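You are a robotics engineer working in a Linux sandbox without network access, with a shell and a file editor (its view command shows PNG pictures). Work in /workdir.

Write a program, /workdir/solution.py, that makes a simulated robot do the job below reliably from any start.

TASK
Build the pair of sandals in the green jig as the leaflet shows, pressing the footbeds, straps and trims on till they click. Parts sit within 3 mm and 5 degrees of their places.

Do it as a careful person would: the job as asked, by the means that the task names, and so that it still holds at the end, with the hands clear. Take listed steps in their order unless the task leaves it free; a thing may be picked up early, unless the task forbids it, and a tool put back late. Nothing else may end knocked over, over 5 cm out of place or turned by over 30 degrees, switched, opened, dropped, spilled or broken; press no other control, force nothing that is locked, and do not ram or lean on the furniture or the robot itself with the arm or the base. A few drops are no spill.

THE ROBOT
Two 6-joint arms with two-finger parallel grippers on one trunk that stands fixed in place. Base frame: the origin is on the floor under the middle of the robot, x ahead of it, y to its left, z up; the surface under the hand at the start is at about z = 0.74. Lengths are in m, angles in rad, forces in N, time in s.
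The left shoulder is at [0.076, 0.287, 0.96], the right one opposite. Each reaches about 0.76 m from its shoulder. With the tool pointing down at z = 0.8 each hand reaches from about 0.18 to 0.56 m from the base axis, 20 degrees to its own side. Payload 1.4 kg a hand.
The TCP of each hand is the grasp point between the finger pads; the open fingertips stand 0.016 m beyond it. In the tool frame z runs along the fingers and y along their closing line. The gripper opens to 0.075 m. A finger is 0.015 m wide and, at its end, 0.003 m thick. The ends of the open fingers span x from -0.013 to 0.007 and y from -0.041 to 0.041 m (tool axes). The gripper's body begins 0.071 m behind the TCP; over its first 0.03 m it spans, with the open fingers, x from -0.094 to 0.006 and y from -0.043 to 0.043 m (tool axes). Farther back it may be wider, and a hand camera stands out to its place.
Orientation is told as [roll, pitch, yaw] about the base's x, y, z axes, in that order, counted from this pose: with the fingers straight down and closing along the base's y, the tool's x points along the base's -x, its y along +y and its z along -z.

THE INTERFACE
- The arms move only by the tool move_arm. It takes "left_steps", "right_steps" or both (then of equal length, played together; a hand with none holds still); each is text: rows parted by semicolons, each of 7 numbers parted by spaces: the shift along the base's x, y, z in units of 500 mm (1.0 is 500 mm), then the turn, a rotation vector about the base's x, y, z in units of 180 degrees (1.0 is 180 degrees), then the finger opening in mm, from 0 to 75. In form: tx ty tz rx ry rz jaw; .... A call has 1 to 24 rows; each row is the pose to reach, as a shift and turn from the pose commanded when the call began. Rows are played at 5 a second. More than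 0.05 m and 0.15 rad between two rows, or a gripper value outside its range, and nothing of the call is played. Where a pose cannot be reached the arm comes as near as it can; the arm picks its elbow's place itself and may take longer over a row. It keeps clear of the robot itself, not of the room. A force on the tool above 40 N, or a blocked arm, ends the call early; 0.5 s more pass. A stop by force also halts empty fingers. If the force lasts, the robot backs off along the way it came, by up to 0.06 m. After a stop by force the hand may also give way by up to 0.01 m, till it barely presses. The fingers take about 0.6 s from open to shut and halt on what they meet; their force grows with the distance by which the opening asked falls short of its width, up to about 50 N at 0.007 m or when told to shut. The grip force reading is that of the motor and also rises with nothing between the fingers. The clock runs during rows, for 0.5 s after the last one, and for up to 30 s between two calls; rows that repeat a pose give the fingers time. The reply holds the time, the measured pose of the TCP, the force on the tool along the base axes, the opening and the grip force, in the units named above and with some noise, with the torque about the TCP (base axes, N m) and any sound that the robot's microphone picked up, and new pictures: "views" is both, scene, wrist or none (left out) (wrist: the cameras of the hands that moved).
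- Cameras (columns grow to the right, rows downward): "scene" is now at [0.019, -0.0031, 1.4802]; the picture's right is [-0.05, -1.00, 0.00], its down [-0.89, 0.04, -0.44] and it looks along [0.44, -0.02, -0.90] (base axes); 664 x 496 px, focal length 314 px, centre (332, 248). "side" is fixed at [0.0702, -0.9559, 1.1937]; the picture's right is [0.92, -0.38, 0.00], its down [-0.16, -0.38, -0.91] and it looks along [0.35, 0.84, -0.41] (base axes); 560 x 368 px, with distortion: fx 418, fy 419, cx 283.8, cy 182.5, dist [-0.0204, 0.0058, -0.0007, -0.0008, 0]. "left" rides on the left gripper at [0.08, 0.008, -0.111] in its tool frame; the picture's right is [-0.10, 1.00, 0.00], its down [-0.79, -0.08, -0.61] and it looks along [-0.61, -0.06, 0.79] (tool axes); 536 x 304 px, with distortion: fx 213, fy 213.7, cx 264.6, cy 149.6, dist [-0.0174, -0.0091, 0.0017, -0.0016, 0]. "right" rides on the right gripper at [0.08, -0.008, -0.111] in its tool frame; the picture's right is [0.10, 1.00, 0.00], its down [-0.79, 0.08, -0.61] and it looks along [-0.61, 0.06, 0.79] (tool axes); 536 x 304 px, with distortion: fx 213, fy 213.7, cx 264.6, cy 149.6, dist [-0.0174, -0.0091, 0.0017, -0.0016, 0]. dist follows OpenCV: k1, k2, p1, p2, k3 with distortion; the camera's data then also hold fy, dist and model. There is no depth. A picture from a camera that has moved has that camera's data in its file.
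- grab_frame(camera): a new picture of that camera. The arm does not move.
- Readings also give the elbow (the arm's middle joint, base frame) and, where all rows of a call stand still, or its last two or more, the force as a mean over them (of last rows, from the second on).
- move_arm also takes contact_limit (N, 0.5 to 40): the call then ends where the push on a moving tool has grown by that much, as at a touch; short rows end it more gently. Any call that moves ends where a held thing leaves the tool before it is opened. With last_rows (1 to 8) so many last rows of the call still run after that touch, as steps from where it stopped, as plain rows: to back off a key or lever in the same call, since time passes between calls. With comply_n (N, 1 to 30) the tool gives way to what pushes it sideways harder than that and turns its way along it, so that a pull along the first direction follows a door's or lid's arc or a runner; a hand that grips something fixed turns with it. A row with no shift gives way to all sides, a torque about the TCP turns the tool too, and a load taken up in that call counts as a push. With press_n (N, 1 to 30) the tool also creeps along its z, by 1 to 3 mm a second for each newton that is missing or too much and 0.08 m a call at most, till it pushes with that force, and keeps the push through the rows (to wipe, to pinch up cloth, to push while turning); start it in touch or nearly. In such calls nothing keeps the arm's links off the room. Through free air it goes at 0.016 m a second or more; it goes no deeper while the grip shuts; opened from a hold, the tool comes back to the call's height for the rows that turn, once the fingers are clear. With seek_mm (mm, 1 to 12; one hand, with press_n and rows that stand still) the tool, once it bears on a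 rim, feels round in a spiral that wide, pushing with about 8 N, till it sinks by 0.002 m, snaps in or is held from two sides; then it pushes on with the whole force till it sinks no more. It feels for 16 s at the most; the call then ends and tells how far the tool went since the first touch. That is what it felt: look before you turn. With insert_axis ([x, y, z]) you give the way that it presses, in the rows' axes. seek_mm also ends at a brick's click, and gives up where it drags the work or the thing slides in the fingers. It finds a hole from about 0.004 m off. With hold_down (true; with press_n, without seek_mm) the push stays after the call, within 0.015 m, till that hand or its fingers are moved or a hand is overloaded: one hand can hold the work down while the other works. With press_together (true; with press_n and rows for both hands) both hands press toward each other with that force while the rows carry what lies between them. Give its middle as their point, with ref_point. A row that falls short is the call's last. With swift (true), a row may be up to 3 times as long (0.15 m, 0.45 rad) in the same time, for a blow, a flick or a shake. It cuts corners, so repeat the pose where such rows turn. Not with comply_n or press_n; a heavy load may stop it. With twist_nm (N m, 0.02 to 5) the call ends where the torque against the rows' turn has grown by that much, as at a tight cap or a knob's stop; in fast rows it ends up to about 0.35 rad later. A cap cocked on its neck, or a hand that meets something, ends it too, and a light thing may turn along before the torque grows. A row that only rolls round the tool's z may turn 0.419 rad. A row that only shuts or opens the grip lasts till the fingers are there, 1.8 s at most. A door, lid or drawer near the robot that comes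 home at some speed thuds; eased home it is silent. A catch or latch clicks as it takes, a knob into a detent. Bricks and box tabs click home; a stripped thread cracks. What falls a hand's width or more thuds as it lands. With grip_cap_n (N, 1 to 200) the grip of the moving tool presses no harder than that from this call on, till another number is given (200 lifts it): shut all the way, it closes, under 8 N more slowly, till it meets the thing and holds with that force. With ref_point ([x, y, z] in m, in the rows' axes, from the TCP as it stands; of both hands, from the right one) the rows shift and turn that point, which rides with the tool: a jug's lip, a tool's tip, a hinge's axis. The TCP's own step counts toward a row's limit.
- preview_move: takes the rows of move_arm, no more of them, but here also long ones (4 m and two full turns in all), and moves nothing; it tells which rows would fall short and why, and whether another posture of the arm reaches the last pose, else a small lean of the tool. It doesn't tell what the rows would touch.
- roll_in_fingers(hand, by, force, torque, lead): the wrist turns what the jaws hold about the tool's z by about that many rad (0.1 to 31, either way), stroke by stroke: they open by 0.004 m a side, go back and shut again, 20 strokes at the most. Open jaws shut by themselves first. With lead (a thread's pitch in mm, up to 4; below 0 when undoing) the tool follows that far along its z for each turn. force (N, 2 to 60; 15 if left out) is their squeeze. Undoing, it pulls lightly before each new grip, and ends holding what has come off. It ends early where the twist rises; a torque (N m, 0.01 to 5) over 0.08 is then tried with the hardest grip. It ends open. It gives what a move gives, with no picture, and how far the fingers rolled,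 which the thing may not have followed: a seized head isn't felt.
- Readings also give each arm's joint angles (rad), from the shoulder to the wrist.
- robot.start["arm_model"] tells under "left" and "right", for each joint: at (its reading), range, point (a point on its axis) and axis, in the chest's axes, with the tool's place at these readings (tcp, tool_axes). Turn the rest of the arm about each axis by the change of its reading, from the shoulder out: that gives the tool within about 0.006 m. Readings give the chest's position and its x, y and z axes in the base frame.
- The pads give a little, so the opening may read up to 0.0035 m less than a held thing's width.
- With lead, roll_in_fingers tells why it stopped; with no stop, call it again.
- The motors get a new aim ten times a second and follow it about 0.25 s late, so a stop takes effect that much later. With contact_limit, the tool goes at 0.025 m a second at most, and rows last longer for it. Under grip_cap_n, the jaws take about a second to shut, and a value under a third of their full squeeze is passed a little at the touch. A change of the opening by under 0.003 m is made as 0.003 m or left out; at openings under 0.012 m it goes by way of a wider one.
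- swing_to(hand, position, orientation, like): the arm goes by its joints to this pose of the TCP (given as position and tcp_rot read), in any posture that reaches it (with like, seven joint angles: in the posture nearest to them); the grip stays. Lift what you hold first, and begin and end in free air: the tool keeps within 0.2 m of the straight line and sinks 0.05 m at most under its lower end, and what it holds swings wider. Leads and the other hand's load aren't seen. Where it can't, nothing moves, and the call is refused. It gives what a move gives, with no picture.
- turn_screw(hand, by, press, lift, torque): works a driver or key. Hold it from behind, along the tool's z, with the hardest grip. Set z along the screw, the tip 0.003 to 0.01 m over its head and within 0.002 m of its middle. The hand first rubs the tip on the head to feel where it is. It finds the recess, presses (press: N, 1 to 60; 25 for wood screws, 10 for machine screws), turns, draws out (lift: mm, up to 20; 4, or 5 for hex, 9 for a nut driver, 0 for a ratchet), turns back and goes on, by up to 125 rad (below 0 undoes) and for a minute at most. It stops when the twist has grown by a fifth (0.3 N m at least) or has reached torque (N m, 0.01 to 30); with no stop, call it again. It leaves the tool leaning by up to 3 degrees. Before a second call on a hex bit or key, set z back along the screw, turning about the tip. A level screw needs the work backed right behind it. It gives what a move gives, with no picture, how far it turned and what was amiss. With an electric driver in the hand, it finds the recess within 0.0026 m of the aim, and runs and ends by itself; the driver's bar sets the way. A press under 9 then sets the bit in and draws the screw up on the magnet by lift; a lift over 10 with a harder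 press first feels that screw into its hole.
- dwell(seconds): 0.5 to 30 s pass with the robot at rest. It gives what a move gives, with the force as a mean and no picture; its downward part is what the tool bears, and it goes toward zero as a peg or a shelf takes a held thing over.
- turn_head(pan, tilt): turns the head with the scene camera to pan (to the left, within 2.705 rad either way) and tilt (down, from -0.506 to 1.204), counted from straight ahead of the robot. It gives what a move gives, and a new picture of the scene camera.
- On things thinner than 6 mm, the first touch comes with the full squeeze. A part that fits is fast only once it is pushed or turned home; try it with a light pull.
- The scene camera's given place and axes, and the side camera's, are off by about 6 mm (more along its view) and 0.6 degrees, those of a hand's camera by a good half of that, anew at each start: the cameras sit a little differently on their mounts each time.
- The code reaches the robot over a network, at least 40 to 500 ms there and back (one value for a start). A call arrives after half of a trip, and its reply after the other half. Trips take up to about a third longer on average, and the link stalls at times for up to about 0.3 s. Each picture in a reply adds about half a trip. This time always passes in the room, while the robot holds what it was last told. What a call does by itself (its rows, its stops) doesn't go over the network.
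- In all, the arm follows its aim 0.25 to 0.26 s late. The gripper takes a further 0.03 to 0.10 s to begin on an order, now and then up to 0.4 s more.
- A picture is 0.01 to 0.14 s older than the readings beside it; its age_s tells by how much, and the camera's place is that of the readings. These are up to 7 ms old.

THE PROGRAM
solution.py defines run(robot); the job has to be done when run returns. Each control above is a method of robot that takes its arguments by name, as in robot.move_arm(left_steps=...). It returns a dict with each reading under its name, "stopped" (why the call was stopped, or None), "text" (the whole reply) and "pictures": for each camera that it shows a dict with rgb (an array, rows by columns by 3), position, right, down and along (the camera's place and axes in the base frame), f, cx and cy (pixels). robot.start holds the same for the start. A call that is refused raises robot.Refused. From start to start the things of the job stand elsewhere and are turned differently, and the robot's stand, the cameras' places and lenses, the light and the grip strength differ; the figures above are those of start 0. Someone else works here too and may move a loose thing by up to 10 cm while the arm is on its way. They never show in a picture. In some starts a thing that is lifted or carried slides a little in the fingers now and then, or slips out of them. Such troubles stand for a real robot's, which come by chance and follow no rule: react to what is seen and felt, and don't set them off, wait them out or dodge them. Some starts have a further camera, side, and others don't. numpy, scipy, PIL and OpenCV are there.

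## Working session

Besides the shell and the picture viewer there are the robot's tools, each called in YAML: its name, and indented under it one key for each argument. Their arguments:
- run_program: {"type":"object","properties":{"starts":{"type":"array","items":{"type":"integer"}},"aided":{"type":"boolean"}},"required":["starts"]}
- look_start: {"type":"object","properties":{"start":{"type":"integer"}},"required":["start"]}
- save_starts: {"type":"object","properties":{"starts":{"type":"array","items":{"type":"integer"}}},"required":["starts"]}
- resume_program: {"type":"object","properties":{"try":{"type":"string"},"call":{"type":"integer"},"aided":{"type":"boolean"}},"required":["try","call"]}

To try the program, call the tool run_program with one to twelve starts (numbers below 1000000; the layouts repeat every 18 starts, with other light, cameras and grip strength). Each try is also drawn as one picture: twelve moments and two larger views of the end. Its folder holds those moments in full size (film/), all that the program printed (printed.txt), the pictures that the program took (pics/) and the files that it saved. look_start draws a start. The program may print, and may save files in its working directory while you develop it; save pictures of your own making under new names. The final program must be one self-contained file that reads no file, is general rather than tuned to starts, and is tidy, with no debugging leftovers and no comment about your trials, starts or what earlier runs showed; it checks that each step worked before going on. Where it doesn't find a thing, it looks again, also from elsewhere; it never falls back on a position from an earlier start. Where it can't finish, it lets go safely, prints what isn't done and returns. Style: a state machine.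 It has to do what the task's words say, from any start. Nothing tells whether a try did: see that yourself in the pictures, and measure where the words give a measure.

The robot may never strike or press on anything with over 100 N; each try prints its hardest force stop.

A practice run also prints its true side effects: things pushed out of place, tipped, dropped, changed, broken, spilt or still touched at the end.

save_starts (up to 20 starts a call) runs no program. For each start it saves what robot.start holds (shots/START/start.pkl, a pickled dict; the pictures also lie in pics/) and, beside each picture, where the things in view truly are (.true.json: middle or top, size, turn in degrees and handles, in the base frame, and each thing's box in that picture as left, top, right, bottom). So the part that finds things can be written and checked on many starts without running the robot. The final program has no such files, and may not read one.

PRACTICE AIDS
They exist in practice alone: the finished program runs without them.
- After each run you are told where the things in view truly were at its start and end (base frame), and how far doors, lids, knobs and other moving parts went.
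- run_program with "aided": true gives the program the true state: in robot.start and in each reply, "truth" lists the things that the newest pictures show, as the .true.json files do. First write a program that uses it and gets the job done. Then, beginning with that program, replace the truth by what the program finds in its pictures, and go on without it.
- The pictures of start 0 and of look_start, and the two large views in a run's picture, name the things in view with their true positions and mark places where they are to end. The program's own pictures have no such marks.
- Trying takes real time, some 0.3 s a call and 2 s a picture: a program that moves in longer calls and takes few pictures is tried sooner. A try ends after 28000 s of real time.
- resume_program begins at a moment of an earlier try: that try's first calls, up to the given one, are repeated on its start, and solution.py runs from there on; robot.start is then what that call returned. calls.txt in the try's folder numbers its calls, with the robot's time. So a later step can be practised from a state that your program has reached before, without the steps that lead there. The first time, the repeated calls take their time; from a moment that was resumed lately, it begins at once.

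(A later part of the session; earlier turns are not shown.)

```bash
cd /workdir && cat src/h_space.py src/d_parts.py
```

```text
# ---------------------------------------------------------------- free space

# The robot keeps these balls of its hands (x, y, z, radius) out of the box around its stand.
GUARDS = np.array([(88, 10, -129, 22), (88, -10, -129, 22), (-32, 0, -65, 77), (-75, 26, -76, 49), (-81, -43, -74, 32),
                   (-26, 6, -168, 55)]) * MM
STAND = np.array([(-0.3, -0.421, 0.821), (0.153, 0.421, 0.86)])
PARKED = {side: shift(0.12, 0.6 * side, 1.0) @ turn(z=1.3 * side) @ DOWNWARD for side in SIDES}


def row_of(start, end, radius, count):
    return np.c_[np.linspace(start, end, count), np.full(count, radius)]


def hand_balls(opening):
    """The hand as balls (x, y, z, radius) in the tool's frame, for one or many openings."""
    finger = np.vstack([row_of((-3.4, 1.5, 14.3), (4.2, 1.5, 14.3), 1.5, 3), row_of((-8, 2, 8), (3.7, 2, 8), 2, 3),
                        row_of((-13, 2.6, 2), (3, 2.6, 2), 2.6, 3), row_of((-19, 3.2, -6), (3, 3.2, -6), 3, 3),
                        row_of((-27, 5, -15), (2, 5, -15), 4, 4), row_of((-34, 7.5, -26), (0, 7.5, -26), 6, 4),
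                        row_of((-44, 10, -40), (-2, 10, -40), 8, 4), row_of((-83, 12, -60), (-4, 12, -58), 10, 6)])
    rest = np.vstack([*(row_of((-76, y, -86), (-12, y, -86), 22, 3) for y in (-26, 0, 26)),
                      row_of((-44, 0, -120), (-44, 0, -210), 38, 3), row_of((5, 0, -123), (55, 0, -123), 14, 3),
                      (87, 0, -121, 25)])
    balls = np.vstack([finger, finger * (1, -1, 1, 1), rest]) * MM
    travel = np.outer(np.repeat((0.5, -0.5, 0), (len(finger), len(finger), len(rest))), (0, 1, 0, 0))
    return balls + np.multiply.outer(opening, travel)


def carry(poses, balls):
    """Balls moved by each of many poses."""
    centres = balls[..., :3] @ np.swapaxes(poses[..., :3, :3], -1, -2) + poses[..., None, :3, 3]
    return np.concatenate([centres, np.broadcast_to(balls[..., 3:], (*centres.shape[:-1], 1))], -1)


def link_balls(side, joints):
    """The upper arm, the forearm and the wrist's motors as balls."""
    _, places, axes = chain(side, joints)
    centres = np.concatenate([np.linspace(places[..., 0, :], places[..., 2, :], 5, axis=-2),
                              np.linspace(places[..., 2, :], places[..., 3, :], 5, axis=-2)[..., 1:, :],
                              places[..., 4:5, :] + 0.045 * axes[..., 4:5, :]], -2)
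    return np.concatenate([centres, np.full((*centres.shape[:-1], 1), 0.045)], -1)


def gaps(first, second):
    """The least gap between two sets of balls; either may hold many sets."""
    a, b = first[..., :3], second[..., :3]
    squares = (a * a).sum(-1)[..., None] + (b * b).sum(-1)[..., None, :] - 2 * a @ np.swapaxes(b, -1, -2)
    return (np.sqrt(np.maximum(squares, 0)) - first[..., 3:] - second[..., None, :, 3]).min((-1, -2))


def stand_gap(balls, rim=0.0):
    beyond = np.maximum(STAND[0] - balls[..., :3], balls[..., :3] - STAND[1] - (0, 0, rim))
    return (norm(np.maximum(beyond, 0)) - balls[..., 3]).min(-1)


@functools.cache
def skin(shape, pitch):
    """Points all over a shape, about `pitch` apart, as balls of no size."""
    random, corners = np.random.default_rng(0), shape.points[shape.faces]
    areas = norm(np.cross(corners[:, 1] - corners[:, 0], corners[:, 2] - corners[:, 0]))
    faces = random.choice(len(areas), int(4 * areas.sum() / pitch ** 2) + 100, p=areas / areas.sum())
    points = np.vstack([shape.points, np.einsum("nk,nkc->nc", random.dirichlet((1, 1, 1), len(faces)), corners[faces])])
    return np.pad(points[np.unique(np.floor(points / pitch), axis=0, return_index=True)[1]], ((0, 0), (0, 1)))


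class Terrain:
    """The height of all that stands on the bench, widened by several margins."""

    PITCH, CORNER, SIZE = 2.5 * MM, np.array([0.0, -0.9]), (360, 720)
    MARGINS = np.array([1, 2, 3, 4, 6, 8, 11, 15, 20, 26, 33])

    def __init__(self, ground, bodies):
        heights = ground.copy()
        for shape, placement in bodies:
            corners = apply(placement, shape.points)[shape.faces]
            cells = np.rint((corners[..., :2] - self.CORNER) / self.PITCH * 16).astype(np.int32)[..., ::-1].copy()
            tops = corners[..., 2].max(1)
            layer = np.zeros_like(heights)
            for face in np.argsort(tops):
                cv2.fillConvexPoly(layer, cells[face], tops[face], cv2.LINE_8, 4)
            heights = np.maximum(heights, layer)
        levels = []
        for step in range(1, self.MARGINS[-1] + 1):
            heights = cv2.dilate(heights, cv2.getStructuringElement(cv2.MORPH_CROSS if step % 2 else 0, (3, 3)))
            if step in self.MARGINS:
                levels.append(heights)
        self.levels = np.array(levels)

    @classmethod
    def cells(cls, points):
        index = np.rint((points[..., :2] - cls.CORNER) / cls.PITCH).astype(int)
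        return tuple(np.moveaxis(np.clip(index, 0, np.subtract(cls.SIZE, 1)), -1, 0))

    @classmethod
    def grid(cls):
        cells = np.stack(np.indices(cls.SIZE), -1) * cls.PITCH + cls.CORNER
        return np.dstack([cells, np.full(cls.SIZE, TABLE)])

    def clearance(self, balls, beside, below):
        """How far each set of balls may sink before one comes within these margins of something."""
        wanted = (balls[..., 3] + beside) / self.PITCH - 0.5
        level = np.minimum(np.searchsorted(self.MARGINS, wanted), len(self.MARGINS) - 1)
        return (balls[..., 2] - balls[..., 3] - below - self.levels[(level, *self.cells(balls))]).min(-1)


class Bench:
    """Where the bench is bare, and how tall the strange things on it may be, from the head's picture."""

    LEAN = 15 * DEG

    def __init__(self, picture):
        self.picture = picture
        colours = logarithm(blur(picture.rgb, 1.5) + 8)
        grid = Terrain.grid()
        pixels = np.clip(np.rint(picture.project(grid)), 0, picture.size - 1).astype(int)
        middle = colours[pixels[120:280, 160:560, 1], pixels[120:280, 160:560, 0]].reshape(-1, 3)
        self.colour = np.median(middle, 0)
        change = colours - self.colour
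        bare = (norm(change[..., 1:]) < 0.25) & (abs(change[..., 0] + 0.1) < 0.4)
        bare = ndimage.binary_opening(bare, iterations=3)
        labels = ndimage.label(bare)[0]
        self.strange = (labels != np.bincount(labels[bare]).argmax()).astype(np.uint8)
        outline = cv2.convexHull(np.argwhere(self.strange[pixels[..., 1], pixels[..., 0]] == 0)[:, ::-1].astype(np.int32))
        self.area = cv2.fillConvexPoly(np.zeros(Terrain.SIZE, np.uint8), outline, 1)
        self.inner = cv2.erode(self.area, np.ones((13, 13), np.uint8))
        self.heights = None

    def explain(self, shape, placement):
        """Takes a known thing out of the strange ones."""
        hull = cv2.convexHull(np.rint(self.picture.project(apply(placement, shape.points))).astype(np.int32))
        cv2.fillConvexPoly(self.strange, hull, 0)
        cv2.polylines(self.strange, [hull], True, 0, 15)
        self.heights = None

    @property
    def ground(self):
        """A strange thing is taken to be as tall as its outline allows, and to lean back like a leaflet."""
        if self.heights is None:
            strange = ndimage.binary_opening(self.strange, iterations=3)
            self.heights = np.full(Terrain.SIZE, TABLE, np.float32)
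            cells = np.nonzero(self.inner)
            points = Terrain.grid()[cells]
            for height in TABLE + np.arange(1, 27) * 0.01:
                u, v = np.clip(np.rint(self.picture.project(points)), 0, self.picture.size - 1).astype(int).T
                cells, points = tuple(index[strange[v, u]] for index in cells), points[strange[v, u]]
                self.heights[cells] = points[:, 2] = height
            slope = (Terrain.grid()[..., 0] / np.tan(self.LEAN)).astype(np.float32)
            self.heights = np.minimum.accumulate(self.heights - slope) + slope
        return self.heights


def find_jig(picture):
    """The jig's pose from the green in the head's picture, or None."""
    grid = Terrain.grid()[80:300:2, 240:480:2] + (0, 0, PLATE * MM)
    red, green, blue = np.moveaxis(picture.sample(picture.project(grid)), -1, 0)
    greenish = ((green > 1.02 * red) & (green > 0.95 * blue) & (green > 50)).astype(np.float32)
    column, row = cv2.minMaxLoc(cv2.blur(greenish, (54, 50), borderType=cv2.BORDER_CONSTANT))[3]
    found = hunt(picture, [(JIG, np.eye(4))], shift(*grid[row, column]), spread((10, 10, 0.01), (0.01, 0.01, 3)), 0.7)
    return shift(*found.pose[:2, 3], TABLE + PLATE * MM) @ turn(z=heading(found.pose)) if found.support > 0.5 else None


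# ---------------------------------------------------------------- the parts, in mm
# A part's frame: x toward the toe, y to the left, z up from its underside, as it sits in the sandal.

COLOURS = {
    "jig": ((0.55, 0.72, 0.90), (0.25, 0.30, 0.33)),
    "line": ((1.02, 1.20, 1.55), (1.02, 1.20, 1.55)),
    "brass": ((0.90, 0.85, 0.55), (0.62, 0.52, 0.27)),
    "steel": ((0.80, 0.92, 1.25), (0.45, 0.45, 0.50)),
    "outsole": ((0.34, 0.38, 0.47), (0.18, 0.17, 0.15)),
    "cork": ((0.94, 0.86, 0.75), (0.53, 0.44, 0.32)),
    "footbed": ((0.99, 0.96, 0.94), (0.60, 0.52, 0.43)),
    "shadow": ((0.55, 0.52, 0.48), (0.55, 0.52, 0.48)),
    "hole": ((0.22, 0.17, 0.12), (0.22, 0.17, 0.12)),
    "toe": ((0.74, 0.35, 0.47), (0.53, 0.27, 0.25)),
    "instep": ((1.10, 1.17, 1.35), (0.67, 0.64, 0.59)),
    "ankle": ((0.38, 0.48, 0.80), (0.25, 0.28, 0.38)),
    "petal": ((0.98, 1.12, 1.42), (0.62, 0.62, 0.70)),
    "gripper": ((0.36, 0.40, 0.52), (0.27, 0.27, 0.31)),
}
# What a metal shows, by how steeply the mirrored line of sight rises: bench, bench, walls, ceiling, lamp.
MIRROR_RISES = (-0.6, 0, 0.5, 0.7, 0.97)
MIRRORS = {"steel": ((0.55, 0.52, 0.48), (0.55, 0.56, 0.60), (0.58, 0.65, 0.82), (0.85, 1.0, 1.35), (1.25, 1.5, 2.15)),
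           "brass": ((0.55, 0.47, 0.28), (0.62, 0.55, 0.32), (0.75, 0.68, 0.40), (0.80, 0.74, 0.45), (1.05, 1.05, 0.75))}

SOLE = np.array([(117.5, 0.0), (112.8, 13.7), (100.8, 26.7), (79.6, 37.6), (51.7, 43.2), (23.6, 40.4), (-11.6, 33.0),
                 (-47.0, 30.3), (-79.8, 29.3), (-100.8, 23.8), (-112.7, 14.5), (-117.5, 0.0), (-112.5, -14.4),
                 (-100.9, -23.7), (-79.7, -28.2), (-46.8, -24.5), (-11.8, -23.7), (23.7, -35.5), (51.8, -42.0),
                 (80.1, -40.6), (100.7, -33.5), (112.7, -19.5)])

SOLE_HEIGHTS = {"outsole": 9, "cork": 20, "footbed": 10.5}
PEGS = ((49, 0), (-84.4, 0))
PINS = ((123.4, 0), (85, 40.8), (85, -45.2), (-80.2, 35), (-80.2, -33.9), (-123.4, 0))
SANDAL_SPACING = 58.1
PLATE = 8


class Strap(NamedTuple):
    """Where along the sandal it stands, its width, and the middle line of one leg."""
    station: float
    band: float
    tab: float
    wide: float
    shoulder: float
    crown: float


STRAPS = {"toe": Strap(71.9, 24, 30.1, 30.8, 16.5, 35.6), "instep": Strap(26.1, 26, 26.8, 30.1, 24.8, 51.5),
          "ankle": Strap(-51.5, 22, 19.6, 29.7, 34, 69.6)}
TAB, WALL, POST = 7.6, 3, 4.8
TRIMS = {"flower": "toe", "buckle": "instep", "dome": "ankle"}
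KINDS = (*SOLE_HEIGHTS, *STRAPS, *TRIMS)
SYMMETRY = dict(zip(KINDS, (1, 1, 1, 2, 2, 2, 6, 2, 24)))

# Cross sections of a finger: tool z, then inner and outer y beyond the opening, then x of its back and front.
FINGER = np.array([(15.8, 0.15, 2.85, -4.9, 5.7), (2.7, 0.1, 5.15, -16.8, 5.75), (-11.5, 1.05, 7.4, -30.2, 6.05),
                   (-47.2, 2.75, 22.2, -60.2, 6.2), (-62, 4.2, 22, -62, 6.2)])


def sole_shape(kind, side, squeeze=1.0):
    height = SOLE_HEIGHTS[kind]
    pieces = [prism(SOLE * (1, side * squeeze), 0, height, kind)]
    if kind == "outsole":
        pieces += [turned_solid([(3.8, height), (3.8, 33.5), (2.8, 35)], peg, kind, 8) for peg in PEGS]
    elif kind == "cork":
        pieces += [mark(circle(4.5, peg), height, "hole") for peg in PEGS]
    else:
        for strap, leg in itertools.product(STRAPS.values(), SIDES):
            slot = rectangle(-0.6 - strap.band / 2, 0.6 + strap.band / 2, -2.1, 2.1)
            pieces.append(mark(slot + (strap.station, leg * strap.tab), height, "hole"))
    return Shape(pieces)


def strap_shape(kind):
    _, band, tab, wide, shoulder, crown = STRAPS[kind]
    angles = np.linspace(0, np.pi / 2, 6)
    arch = np.c_[7.6 + (wide - 7.6) * np.cos(angles), shoulder + (crown - shoulder) * np.sin(angles)]
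    half = np.vstack([[(tab, 0), (tab, 2), (tab, TAB)], arch])
    line = np.vstack([half, half[::-1] * (-1, 1)])
    taper = np.r_[0.4, np.ones(len(line) - 2), 0.4]
    outer, inner = border(line, taper * WALL / 2), border(line, -taper * WALL / 2)
    rings = [[(-x, *a), (x, *a), (x, *b), (-x, *b)] for x, a, b in zip(band / 2 - 1 + taper, outer, inner)]
    top = crown + WALL / 2
    return Shape([loft(rings, kind), prism(circle(2.2, corners=8), top, top + POST, "brass")])


def ball(radius, half_height, centre, material):
    angles = np.radians([-70, -35, 0, 35, 70])
    profile = np.c_[radius * np.cos(angles), centre[2] + half_height * np.sin(angles)]
    return turned_solid(profile, centre[:2], material, 10)


def trim_shape(kind):
    if kind == "flower":
        petals = [ball(4.85, 2, (y, x, 5.5), "petal") for x, y in circle(9.35, corners=6)]
        return Shape([*petals, prism(circle(7), 0, 5.5, "petal"), ball(4.2, 3, (0, 0, 7), "brass")])
    if kind == "buckle":
        corners = np.array([(1, 1), (-1, 1), (-1, -1), (1, -1)]) * (7, 9.5)
        path = np.vstack([circle(5.5, corner)[(3 * k + np.arange(4)) % 12] for k, corner in enumerate(corners)])
        rings = [level(border(path, 1.8 * np.sin(angle), True), 7 - 1.8 * np.cos(angle))
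                 for angle in np.linspace(0, 2 * np.pi, 9)]
        return Shape([loft(rings, "brass", False), prism(circle(7.2), 0, 5.6, "brass"),
                      prism(rectangle(-12.5, 12.5, -2.7, 2.7), 5.6, 8.5, "brass"), mark(path, 0.5, "shadow")], "brass")
    angles = np.radians([0, 15, 30, 45, 60, 72, 84])
    profile = [(7.5, 0), (7.5, 5.9), *np.c_[8 * np.cos(angles), 6 + 6 * np.sin(angles)]]
    return Shape([turned_solid(profile, (0, 0), "steel", 16)], "steel")


@functools.cache
def shape_of(kind, side):
    return sole_shape(kind, side) if kind in SOLE_HEIGHTS else strap_shape(kind) if kind in STRAPS else trim_shape(kind)


def jig_shape():
    pieces = [prism(rectangle(-134.8, 134.8, -124.8, 124.8), -PLATE, 0, "jig")]
    for side in SIDES:
        outline = SOLE * 1.004 + (0, SANDAL_SPACING)
        pieces += [mark(border(outline, 0.75, True) * (1, side), 0, "line"),
                   mark(border(outline, -0.4, True) * (1, side), 0.05, "jig")]
        pieces += [prism(circle(3.65, (x, (y + SANDAL_SPACING) * side), 8), 0, 5, "brass") for x, y in PINS]
        pieces += [mark(circle(4, (123 * end, 113 * side), 8), 1, "line") for end in SIDES]
    return Shape(pieces)


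JIG = jig_shape()
FINGERS = {leg: Shape([loft([level(rectangle(back, front, leg * inner, leg * outer), z)
                             for z, inner, outer, back, front in FINGER], "gripper")]) for leg in SIDES}


def fingers(tool, opening):
    return [(FINGERS[leg], tool @ shift(y=leg * opening / 2)) for leg in SIDES]


def seat(kind):
    """Where a part belongs, in the frame of its sandal's outsole."""
    if kind in TRIMS:
        return seat(TRIMS[kind]) @ shift(z=(STRAPS[TRIMS[kind]].crown + WALL / 2) * MM)
    if kind in STRAPS:
        return seat("footbed") @ shift(STRAPS[kind].station * MM, 0, (SOLE_HEIGHTS["footbed"] - TAB) * MM)
    return shift(z=sum(SOLE_HEIGHTS[layer] for layer in KINDS[:KINDS.index(kind)]) * MM)


def symmetries(kind):
    return np.array([turn(z=angle) for angle in np.arange(SYMMETRY[kind]) * 2 * np.pi / SYMMETRY[kind]])


def misfit(kind, due, actual):
    """Shift and turn from one pose of a part to the nearest pose that looks like another."""
    return min((to_vector(invert(due) @ actual @ symmetry) for symmetry in symmetries(kind)),
               key=lambda vector: norm(vector[3:]))
```

```bash
cd /workdir && cat src/a_geometry.py src/b_kinematics.py src/f_finder.py
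```

```text
import copy
import functools
import itertools
from dataclasses import dataclass
from typing import NamedTuple

import cv2
import numpy as np
from scipy import fft, ndimage
from scipy.spatial import cKDTree
from scipy.spatial.transform import Rotation

cv2.setNumThreads(1)

MM = 0.001
DEG = np.pi / 180
TABLE = 0.74
SIDES = (1, -1)
NAMES = {1: "left", -1: "right"}
SAME = np.eye(4)


class Trouble(Exception):
    """A step did not go as it should."""


# ---------------------------------------------------------------- rigid motions

def pose(rotation=np.eye(3), position=(0, 0, 0)):
    matrix = np.eye(4)
    matrix[:3, :3] = rotation
    matrix[:3, 3] = position
    return matrix


def shift(x=0.0, y=0.0, z=0.0):
    return pose(position=(x, y, z))


def turn(x=0.0, y=0.0, z=0.0):
    """The turn about a rotation vector, as a pose."""
    return pose(cv2.Rodrigues(np.array([x, y, z], float))[0])


def invert(matrix):
    return pose(matrix[:3, :3].T, -matrix[:3, :3].T @ matrix[:3, 3])


def apply(matrix, points):
    return np.asarray(points) @ matrix[:3, :3].T + matrix[:3, 3]


def from_vector(vector):
    return shift(*vector[:3]) @ turn(*vector[3:])


def to_vector(matrix):
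    return np.r_[matrix[:3, 3], Rotation.from_matrix(matrix[:3, :3]).as_rotvec()]


def offset(start, end):
    """Shift and rotation vector from one pose to another, in the base axes."""
    return np.r_[end[:3, 3] - start[:3, 3], to_vector(end @ invert(start))[3:]]


def displaced(start, vector):
    """The pose shifted, and turned about its own origin, in the base axes."""
    return pose(turn(*vector[3:])[:3, :3] @ start[:3, :3], start[:3, 3] + vector[:3])


def heading(matrix):
    return np.arctan2(matrix[1, 0], matrix[0, 0])


def norm(vectors):
    return np.linalg.norm(vectors, axis=-1)


def spread(shifts, turns):
    """Uncertainty of a pose along and about its own axes, in mm and degrees."""
    return np.diag(np.r_[np.broadcast_to(shifts, 3) * MM, np.broadcast_to(turns, 3) * DEG])


def upright_spread(placement, shifts, turns):
    """The same, told along and about the base's axes."""
    return reframe(pose(placement[:3, :3].T)) @ spread(shifts, turns)


def reframe(matrix):
    """Maps small motions told in the frame `matrix` to the frame that `matrix` is told in."""
    rotation, position = matrix[:3, :3], matrix[:3, 3]
    return np.block([[rotation, np.cross(position, rotation.T).T], [np.zeros((3, 3)), rotation]])


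# ---------------------------------------------------------------- the arm's geometry

LINKS = np.array([(0.06, 0.3, 0.96), (0.02, 0, 0), (0, 0, 0.264), (0.245, 0, 0.06), (0.074, 0, 0), (0, 0, 0)])
JOINT_AXES = np.eye(3)[[2, 1, 1, 1, 2, 0]]
FLANGE = pose([[0, 0, 1], [0, 1, 0], [-1, 0, 0]], (0.1663, 0, -0.044))
LOWEST = np.array([-2.58, -1.536, -1.536, -1.536, -1.35, -2.059])
HIGHEST = np.array([2.58, 2.059, 1.483, 1.536, 1.35, 2.059])
STRAIGHT_ELBOW = np.arctan2(0.06, 0.245) - np.pi / 2
MASSES = np.array([1.47, 0.98, 0.47, 0.4, 0.7])
STIFFNESS = np.array([80, 80, 80, 10, 10, 10])
DOWNWARD = turn(y=np.pi)


def chain(side, joints):
    """The tool's pose, the joints' places and their axes; `joints` may hold many postures."""
    joints = np.asarray(joints)
    frame = np.broadcast_to(np.eye(4), (*joints.shape[:-1], 4, 4))
    places, axes = [], []
    for link, axis, angle in zip(LINKS * (1, side, 1), JOINT_AXES, np.moveaxis(joints, -1, 0)):
        cross = np.pad(np.cross(np.eye(3), axis), (0, 1))
        sine, cosine = np.sin(angle)[..., None, None], np.cos(angle)[..., None, None]
        frame = frame @ (shift(*link) + sine * cross + (1 - cosine) * (cross @ cross))
        places.append(frame[..., :3, 3])
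        axes.append(frame[..., :3, :3] @ axis)
    return frame @ FLANGE, np.stack(places, -2), np.stack(axes, -2)


def solve(side, tool):
    """The joint angles for one or many poses of the tool; out of reach, the elbow is straight."""
    frame = tool @ invert(FLANGE)
    x, y, z = np.moveaxis(frame[..., :3, 3] - LINKS[0] * (1, side, 1), -1, 0)
    azimuth = np.arctan2(y, x)
    cosine, sine = np.cos(azimuth)[..., None], np.sin(azimuth)[..., None]
    outward = cosine * frame[..., 0, :3] + sine * frame[..., 1, :3]
    sideways = cosine * frame[..., 1, :3] - sine * frame[..., 0, :3]
    pitch = np.arctan2(-frame[..., 2, 0], outward[..., 0])
    reach = np.hypot(x, y) - LINKS[1, 0] - LINKS[4, 0] * np.cos(pitch)
    rise = z + LINKS[4, 0] * np.sin(pitch)
    upper, lower = norm(LINKS[2:4])
    bend = np.arccos(np.clip((reach ** 2 + rise ** 2 - upper ** 2 - lower ** 2) / (2 * upper * lower), -1, 1))
    shoulder = np.arctan2(reach, rise) - np.arctan2(lower * np.sin(bend), upper + lower * np.cos(bend))
    elbow = bend + STRAIGHT_ELBOW
    return np.stack([azimuth, shoulder, elbow, pitch - shoulder - elbow, np.arcsin(np.clip(sideways[..., 0], -1, 1)),
                     np.arctan2(-sideways[..., 2], sideways[..., 1])], -1)


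def leeway(joints):
    """How far a posture is from the joints' limits and from a straight elbow, in rad."""
    limits = np.minimum(joints - LOWEST, HIGHEST - joints).min(-1)
    return np.minimum(limits, (joints[..., 2] - STRAIGHT_ELBOW - 0.4) / 2)


def screws(side, joints):
    """Shift of the base origin and turn that each joint gives the hand, as columns."""
    _, places, axes = chain(side, joints)
    return np.c_[np.cross(places, axes), axes].T


def torques(side, joints, point, force):
    """What a force at a point does about each joint."""
    return np.r_[force, np.cross(point, force)] @ screws(side, joints)


def weight_torques(side, joints):
    tool, places, axes = chain(side, joints)
    centres = np.vstack([(places[1:5] + places[2:]) / 2, apply(tool, (-0.035, 0, -0.1))])
    moments = np.cross(centres[None] - places[:, None], (0, 0, -9.81)) * MASSES[:, None]
    return np.triu(np.einsum("jkc,jc->jk", moments, axes), -1).sum(1)


# ---------------------------------------------------------------- finding parts on the bench

WHITENING = np.array([[0.3, 0.4, 0.3], [2.5, -2.5, 0], [0, 1.8, -1.8]], np.float32)
SHADOW = (-0.45, -0.48, -0.5, 0)
PASS_MARKS = dict(zip(KINDS, (0.62, 0.6, 0.62, 0.62, 0.58, 0.62, 0.6, 0.5, 0.68)))


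def logarithm(colours):
    return np.log(colours).astype(np.float32) @ WHITENING.T


def blur(image, width):
    return cv2.GaussianBlur(image, (0, 0), max(width, 0.1), borderType=cv2.BORDER_REPLICATE)


def flatten(eye, points):
    """The spots of the bench that these points hide from an eye."""
    return eye[:2] + (points - eye)[..., :2] * (eye[2] - TABLE) / np.maximum(eye[2] - points[..., 2:], 0.02)


class Overhead:
    """A square patch of a picture laid flat on the bench, with slow changes of light taken out."""

    HALO = 8 * MM

    def __init__(self, picture, centre, size, pitch):
        self.eye, self.pitch, self.size = picture.pose[:3, 3], pitch, size
        steps = (np.arange(size) - size // 2) * pitch
        self.corner = np.asarray(centre) + steps[0]
        x, y = np.meshgrid(steps + centre[0], steps + centre[1])
        local = apply(invert(picture.pose), np.stack([x, y, np.full_like(x, TABLE)], -1))
        pixels = picture.pixels(local)
        valid = (picture.sees(pixels) & (local[..., 2] > 0.03)).astype(np.float32)
        middle = size // 2
        grain = pitch / np.sqrt(abs(np.linalg.det([pixels[middle + 1, middle] - pixels[middle, middle],
                                                   pixels[middle, middle + 1] - pixels[middle, middle]])) + 1e-6)
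        self.softness = np.hypot(min(0.7 * grain / pitch, 3), 0.7)
        self.seen = valid.mean()
        colours = blur(logarithm(picture.sample(pixels) + 8), 0.7) * valid[..., None]
        slow = blur(colours, self.HALO / pitch) / (blur(valid, self.HALO / pitch)[..., None] + 1e-6)
        detail = (colours - slow) * valid[..., None]
        self.spectra = self.transform(detail, (detail ** 2).sum(-1), valid)

    def transform(self, *layers):
        return fft.rfft2(np.moveaxis(np.dstack(layers), -1, 0), (self.size, self.size))

    def template(self, shape, placement):
        """How the part would look here, the zone that tells of it, and the corner of both."""
        points = apply(placement, shape.points)
        flat = flatten(self.eye, points)
        margin = 0.5 * self.HALO + 2 * self.pitch
        both = np.vstack([flat, points[:, :2]])
        corner = both.min(0) - margin
        size = np.clip((both.max(0) + margin - corner) / self.pitch + 1, 1, self.size).astype(int)
        canvas = np.zeros((2 * size[1], 2 * size[0], 4), np.float32)
        flat, below = np.split(np.rint((((both - corner) / self.pitch) * 2 + 0.5) * 16).astype(np.int32), 2)
        for triangle in below[shape.faces[shape.normals @ placement[2, :3] > 0.1]]:
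            cv2.fillConvexPoly(canvas, triangle, SHADOW, cv2.LINE_8, 4)
        canvas = blur(canvas, 3 * MM / self.pitch)
        facing = ((shape.normals @ placement[:3, :3].T) * (self.eye - points[shape.faces[:, 0]])).sum(1) > 0
        order = np.flatnonzero(facing)[np.argsort(points[shape.faces[facing], 2].mean(1))]
        shades = np.c_[shape.shades(placement, self.eye)[order] - 1, np.ones(len(order))]
        for triangle, shade in zip(flat[shape.faces[order]], shades.tolist()):
            cv2.fillConvexPoly(canvas, triangle, shade, cv2.LINE_8, 4)
        canvas = cv2.resize(canvas, tuple(size.tolist()), interpolation=cv2.INTER_AREA)
        colours = logarithm(1 + 0.92 * blur(canvas[..., :3], self.softness))
        detail = colours - cv2.GaussianBlur(colours, (0, 0), self.HALO / self.pitch, borderType=cv2.BORDER_CONSTANT)
        zone = np.minimum(blur(canvas[..., 3], 0.25 * margin / self.pitch + 0.5) * 5, 1)
        return detail, zone, corner

    def match(self, shape, placement):
        """Slides the part over the patch: the likeness (1 at best) at each place, and the first place's shift."""
        detail, zone, corner = self.template(shape, placement)
        own = (detail ** 2).sum(-1) * zone
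        products = self.spectra * self.transform(detail * zone[..., None], zone, 0.6 * own).conj()
        shared, total = fft.irfft2([products[:3].sum(0), products[3:].sum(0)], (self.size, self.size))
        rows, columns = self.size + 1 - np.array(zone.shape)
        return (2 * shared / (total + 0.4 * own.sum()))[:rows, :columns], self.corner - corner


def stances(kind):
    """The ways in which a part rests on the bench, each with the turn after which it looks the same."""
    if kind in STRAPS:
        lying = shift(z=STRAPS[kind].band / 2 * MM) @ turn(y=np.pi / 2) @ shift(z=-STRAPS[kind].crown / 2 * MM)
        return [(lying, 2 * np.pi), (np.eye(4), np.pi)]
    return [(np.eye(4), 2 * np.pi / SYMMETRY[kind])]


@dataclass(eq=False)
class Part:
    kind: str
    side: int
    pose: np.ndarray
    score: float = 0.0
    grain: float = 0.0

    @property
    def identity(self):
        return self.kind, self.side

    @property
    def shape(self):
        return shape_of(self.kind, self.side)

    @property
    def body(self):
        return self.shape, self.pose

    @property
    def points(self):
        return apply(self.pose, self.shape.points)

    @property
    def centre(self):
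        return (self.points.min(0) + self.points.max(0)) / 2

    def overlaps(self, other):
        hulls = [cv2.convexHull(part.points[:, :2].astype(np.float32) / MM) for part in (self, other)]
        return cv2.intersectConvexConvex(*hulls)[0] > 0.25 * min(map(cv2.contourArea, hulls))


def candidates(picture, wanted, centre):
    """The likeliest places of each wanted (kind, side) within about 0.1 m of a point on the bench."""
    found, views = [], {}
    for kind, side in wanted:
        shape = shape_of(kind, side)
        radius = norm(shape.points - shape.points.mean(0)).max()
        size, pitch = (120, 4 * MM) if kind in SOLE_HEIGHTS else (144, 2 * MM)
        view = views[pitch] = views.get(pitch) or Overhead(picture, centre, size, pitch)
        for stance, period in stances(kind) if view.seen > 0.02 else ():
            options = []
            count = int(np.ceil(period * radius / (3.6 * pitch)))
            for yaw in np.arange(count) * period / count:
                placement = shift(*centre, TABLE) @ turn(z=yaw) @ stance
                likeness, first = view.match(shape, placement)
                parallax = 1 - 0.65 * (apply(placement, shape.points)[:, 2].max() - TABLE) / (view.eye[2] - TABLE)
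                for _ in range(2):
                    best, place = cv2.minMaxLoc(likeness)[1::2]
                    if best > 0.3:
                        moved = shift(*(first + np.array(place) * pitch) * parallax) @ placement
                        options.append(Part(kind, side, moved, best))
                    cv2.circle(likeness, place, int(min(radius, 0.04) / pitch), 0, -1)
            found += distinct(options)[:3]
    return found


def tiles(picture):
    """Points that divide what a picture shows of the bench into patches, each seen from about one direction."""
    height = picture.pose[2, 3] - TABLE
    spacing = np.clip(0.3 * height, 0.08, 0.16)
    centres = np.mgrid[0.15:0.63:spacing, -0.72:0.65:spacing].reshape(2, -1).T + spacing / 2
    nearby = level(centres, TABLE)[:, None] + level(circle(0.45 * spacing, corners=6), 0)
    return centres[picture.shows(nearby).any(1) & (norm(centres - picture.pose[:2, 3]) < max(1.35 * height, 0.3))]


def distinct(parts):
    kept = []
    for part in sorted(parts, key=lambda part: -part.score + 40 * part.grain):
        if not any(part.overlaps(other) for other in kept):
            kept.append(part)
    return kept


def examine(picture, part, leeway=1.6):
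    """Fits a part's edges, and rates it by these and by its likeness; above 0 is a pass."""
    leeway += 40 * (part.centre[2] - TABLE)
    doubt = upright_spread(part.pose, (leeway, leeway, 0.1), (0.1, 0.1, 4))
    found = fit([picture], [(part.shape, SAME)], part.pose, doubt, count=150)
    better = Part(part.kind, part.side, found.pose, grain=picture.grain(part.centre))
    flat = np.vstack([flatten(picture.pose[:3, 3], better.points), better.points[:, :2]])
    pitch = (2 if part.kind in SOLE_HEIGHTS else 1.25) * MM
    size = fft.next_fast_len(min(int((np.ptp(flat, axis=0).max() + 0.04) / pitch), 250), True)
    likeness, first = Overhead(picture, (flat.min(0) + flat.max(0)) / 2, size, pitch).match(part.shape, found.pose)
    column, row = np.maximum(np.rint(-first / pitch).astype(int) - 1, 0)
    better.score = (likeness[row:row + 3, column:column + 3].max(initial=0) + found.support) / 2 - PASS_MARKS[part.kind]
    return better


def find_parts(picture, wanted, centres):
    """The parts that a picture shows near these points on the bench."""
    found = [part for centre in centres for part in candidates(picture, wanted, centre)]
    found = [examine(picture, part) for identity in wanted
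             for part in distinct([part for part in found if part.identity == identity])[:7]]
    return distinct([part for part in found if picture.shows(part.points).mean() > 0.4
                     and part.score > (0.1 if part.kind in TRIMS and part.grain > 1.8 * MM else 0)])
```

resume_program:
  try: "023_start3"
  call: 37
  aided: true

```text
start 3: the program ran to its end; ended at 401 s after 158 calls; force stops 0; side effects: none; picture: runs/026_start3/film.png
truly, at the start (base frame, m): left outsole middle [0.447, 0.193, 0.757], turned -79.0 degrees; left cork platform middle [0.468, -0.3, 0.75], turned -90.0 degrees; right outsole middle [0.457, -0.181, 0.757], turned -88.0 degrees; right cork platform middle [0.52, 0.337, 0.75], turned -86.0 degrees; left footbed middle [0.567, 0.485, 0.745], turned -76.0 degrees; toe strap middle [0.269, 0.359, 0.752], turned -57.0 degrees; leather flower middle [0.353, 0.355, 0.745], turned 125.0 degrees; instep strap middle [0.295, 0.244, 0.769], turned -90.0 degrees; dress buckle middle [0.251, 0.257, 0.744], turned 88.0 degrees; ankle strap middle [0.262, 0.515, 0.751], turned -52.0 degrees; dome stud middle [0.278, 0.043, 0.746], turned -61.0 degrees; right footbed middle [0.567, -0.418, 0.745], turned -97.0 degrees; toe strap middle [0.269, -0.173, 0.752], turned -64.0 degrees; leather flower middle [0.313, -0.363, 0.745], turned 131.0 degrees; instep strap middle [0.375, -0.522, 0.753], turned 178.0 degrees; dress buckle middle [0.267, 0.148, 0.744], turned -23.0 degrees
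truly, at the end (base frame, m): left outsole middle [0.452, 0.209, 0.757], turned -79.0 degrees; left cork platform middle [0.468, -0.3, 0.75], turned -90.0 degrees; right outsole middle [0.457, -0.181, 0.757], turned -88.0 degrees; right cork platform middle [0.52, 0.337, 0.75], turned -86.0 degrees; left footbed middle [0.567, 0.485, 0.745], turned -76.0 degrees; toe strap middle [0.269, 0.359, 0.752], turned -57.0 degrees; leather flower middle [0.353, 0.355, 0.745], turned 125.0 degrees; instep strap middle [0.295, 0.244, 0.769], turned -90.0 degrees; dress buckle middle [0.251, 0.257, 0.744], turned 88.0 degrees; ankle strap middle [0.262, 0.515, 0.751], turned -52.0 degrees; dome stud middle [0.278, 0.043, 0.746], turned -61.0 degrees; right footbed middle [0.567, -0.418, 0.745], turned -97.0 degrees; toe strap middle [0.269, -0.173, 0.752], turned -64.0 degrees; leather flower middle [0.313, -0.363, 0.745], turned 131.0 degrees; instep strap middle [0.375, -0.522, 0.753], turned 178.0 degrees; dress buckle middle [0.267, 0.148, 0.744], turned -23.0 degrees
waist -24 29 16 sup 0.93 w 33.5 33.5 (['c [443. 195. 802.] tilt 1 yaw -79.0 size [ 86. 235.  35.]'], 44)
   moved (['c [446. 192. 806.] tilt 1 yaw -80.0 size [ 86. 235.  35.]'], 47)
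Setback: the left arm was stopped: stopped in row 6 (left hand): the held thing left the tool; the commanded pose is now the measured one
waist -24 29 16 sup 0.93 w 33.5 33.5 (['c [436. 198. 802.] tilt 1 yaw -81.0 size [ 86. 235.  35.]'], 66)
   moved (['c [438. 199. 806.] tilt 1 yaw -80.0 size [ 86. 235.  35.]'], 69)
waist -14 29 10 sup 0.94 w 39.0 36.7 (['c [441. 203. 803.] tilt 1 yaw -79.0 size [ 86. 235.  35.]'], 79)
   moved (['c [442. 201. 806.] tilt 1 yaw -79.0 size [ 86. 235.  35.]'], 82)
waist -14 37 16 sup 0.90 w 37.8 33.5 (['c [446. 204. 803.] tilt 1 yaw -80.0 size [ 86. 235.  35.]'], 92)
   moved (['c [446. 206. 803.] tilt 1 yaw -80.0 size [ 86. 235.  35.]'], 95)
waist -14 37 24 sup 0.90 w 30.4 30.4 (['c [449. 207. 802.] tilt 1 yaw -80.0 size [ 86. 235.  35.]'], 107)
   moved (['c [451. 209. 804.] tilt 1 yaw -80.0 size [ 86. 235.  35.]'], 110)
peg 0 20 10 sup 0.97 w 7.4 7.4 (['c [454. 208. 803.] tilt 1 yaw -79.0 size [ 86. 235.  35.]'], 121)
   moved (['c [454. 210. 807.] tilt 1 yaw -79.0 size [ 86. 235.  35.]'], 124)
peg 0 20 25 sup 0.95 w 7.0 7.0 (['c [453. 210. 804.] tilt 1 yaw -79.0 size [ 86. 235.  35.]'], 135)
   moved (['c [452. 210. 806.] tilt 1 yaw -79.0 size [ 86. 235.  35.]'], 138)
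peg 0 20 200 sup 0.94 w 7.0 7.0 (['c [451. 209. 806.] tilt 1 yaw -79.0 size [ 86. 235.  35.]'], 149)
   moved (['c [454. 209. 807.] tilt 0 yaw -79.0 size [ 86. 235.  35.]'], 152)
peg -45 20 25 sup 0.96 w 7.0 7.0 (['c [450. 210. 803.] tilt 1 yaw -79.0 size [ 86. 235.  35.]'], 163)
   moved (['c [453. 210. 805.] tilt 1 yaw -79.0 size [ 86. 235.  35.]'], 166)
peg -90 10 25 sup 0.92 w 7.0 7.0 (['c [452. 209. 804.] tilt 0 yaw -79.0 size [ 86. 235.  35.]'], 176)
   moved (['c [452. 210. 807.] tilt 0 yaw -79.0 size [ 86. 235.  35.]'], 179)
peg -90 10 200 sup 0.93 w 7.0 7.0 (['c [451. 210. 803.] tilt 1 yaw -79.0 size [ 86. 235.  35.]'], 189)
   moved (['c [451. 211. 806.] tilt 0 yaw -79.0 size [ 86. 235.  35.]'], 192)
Not built in: left outsole, right outsole, left cork, right cork, left footbed, right footbed, left toe, right toe, left instep, right instep, left ankle, right ankle, left flower, right flower, left buckle, right buckle, left dome, right dome
```

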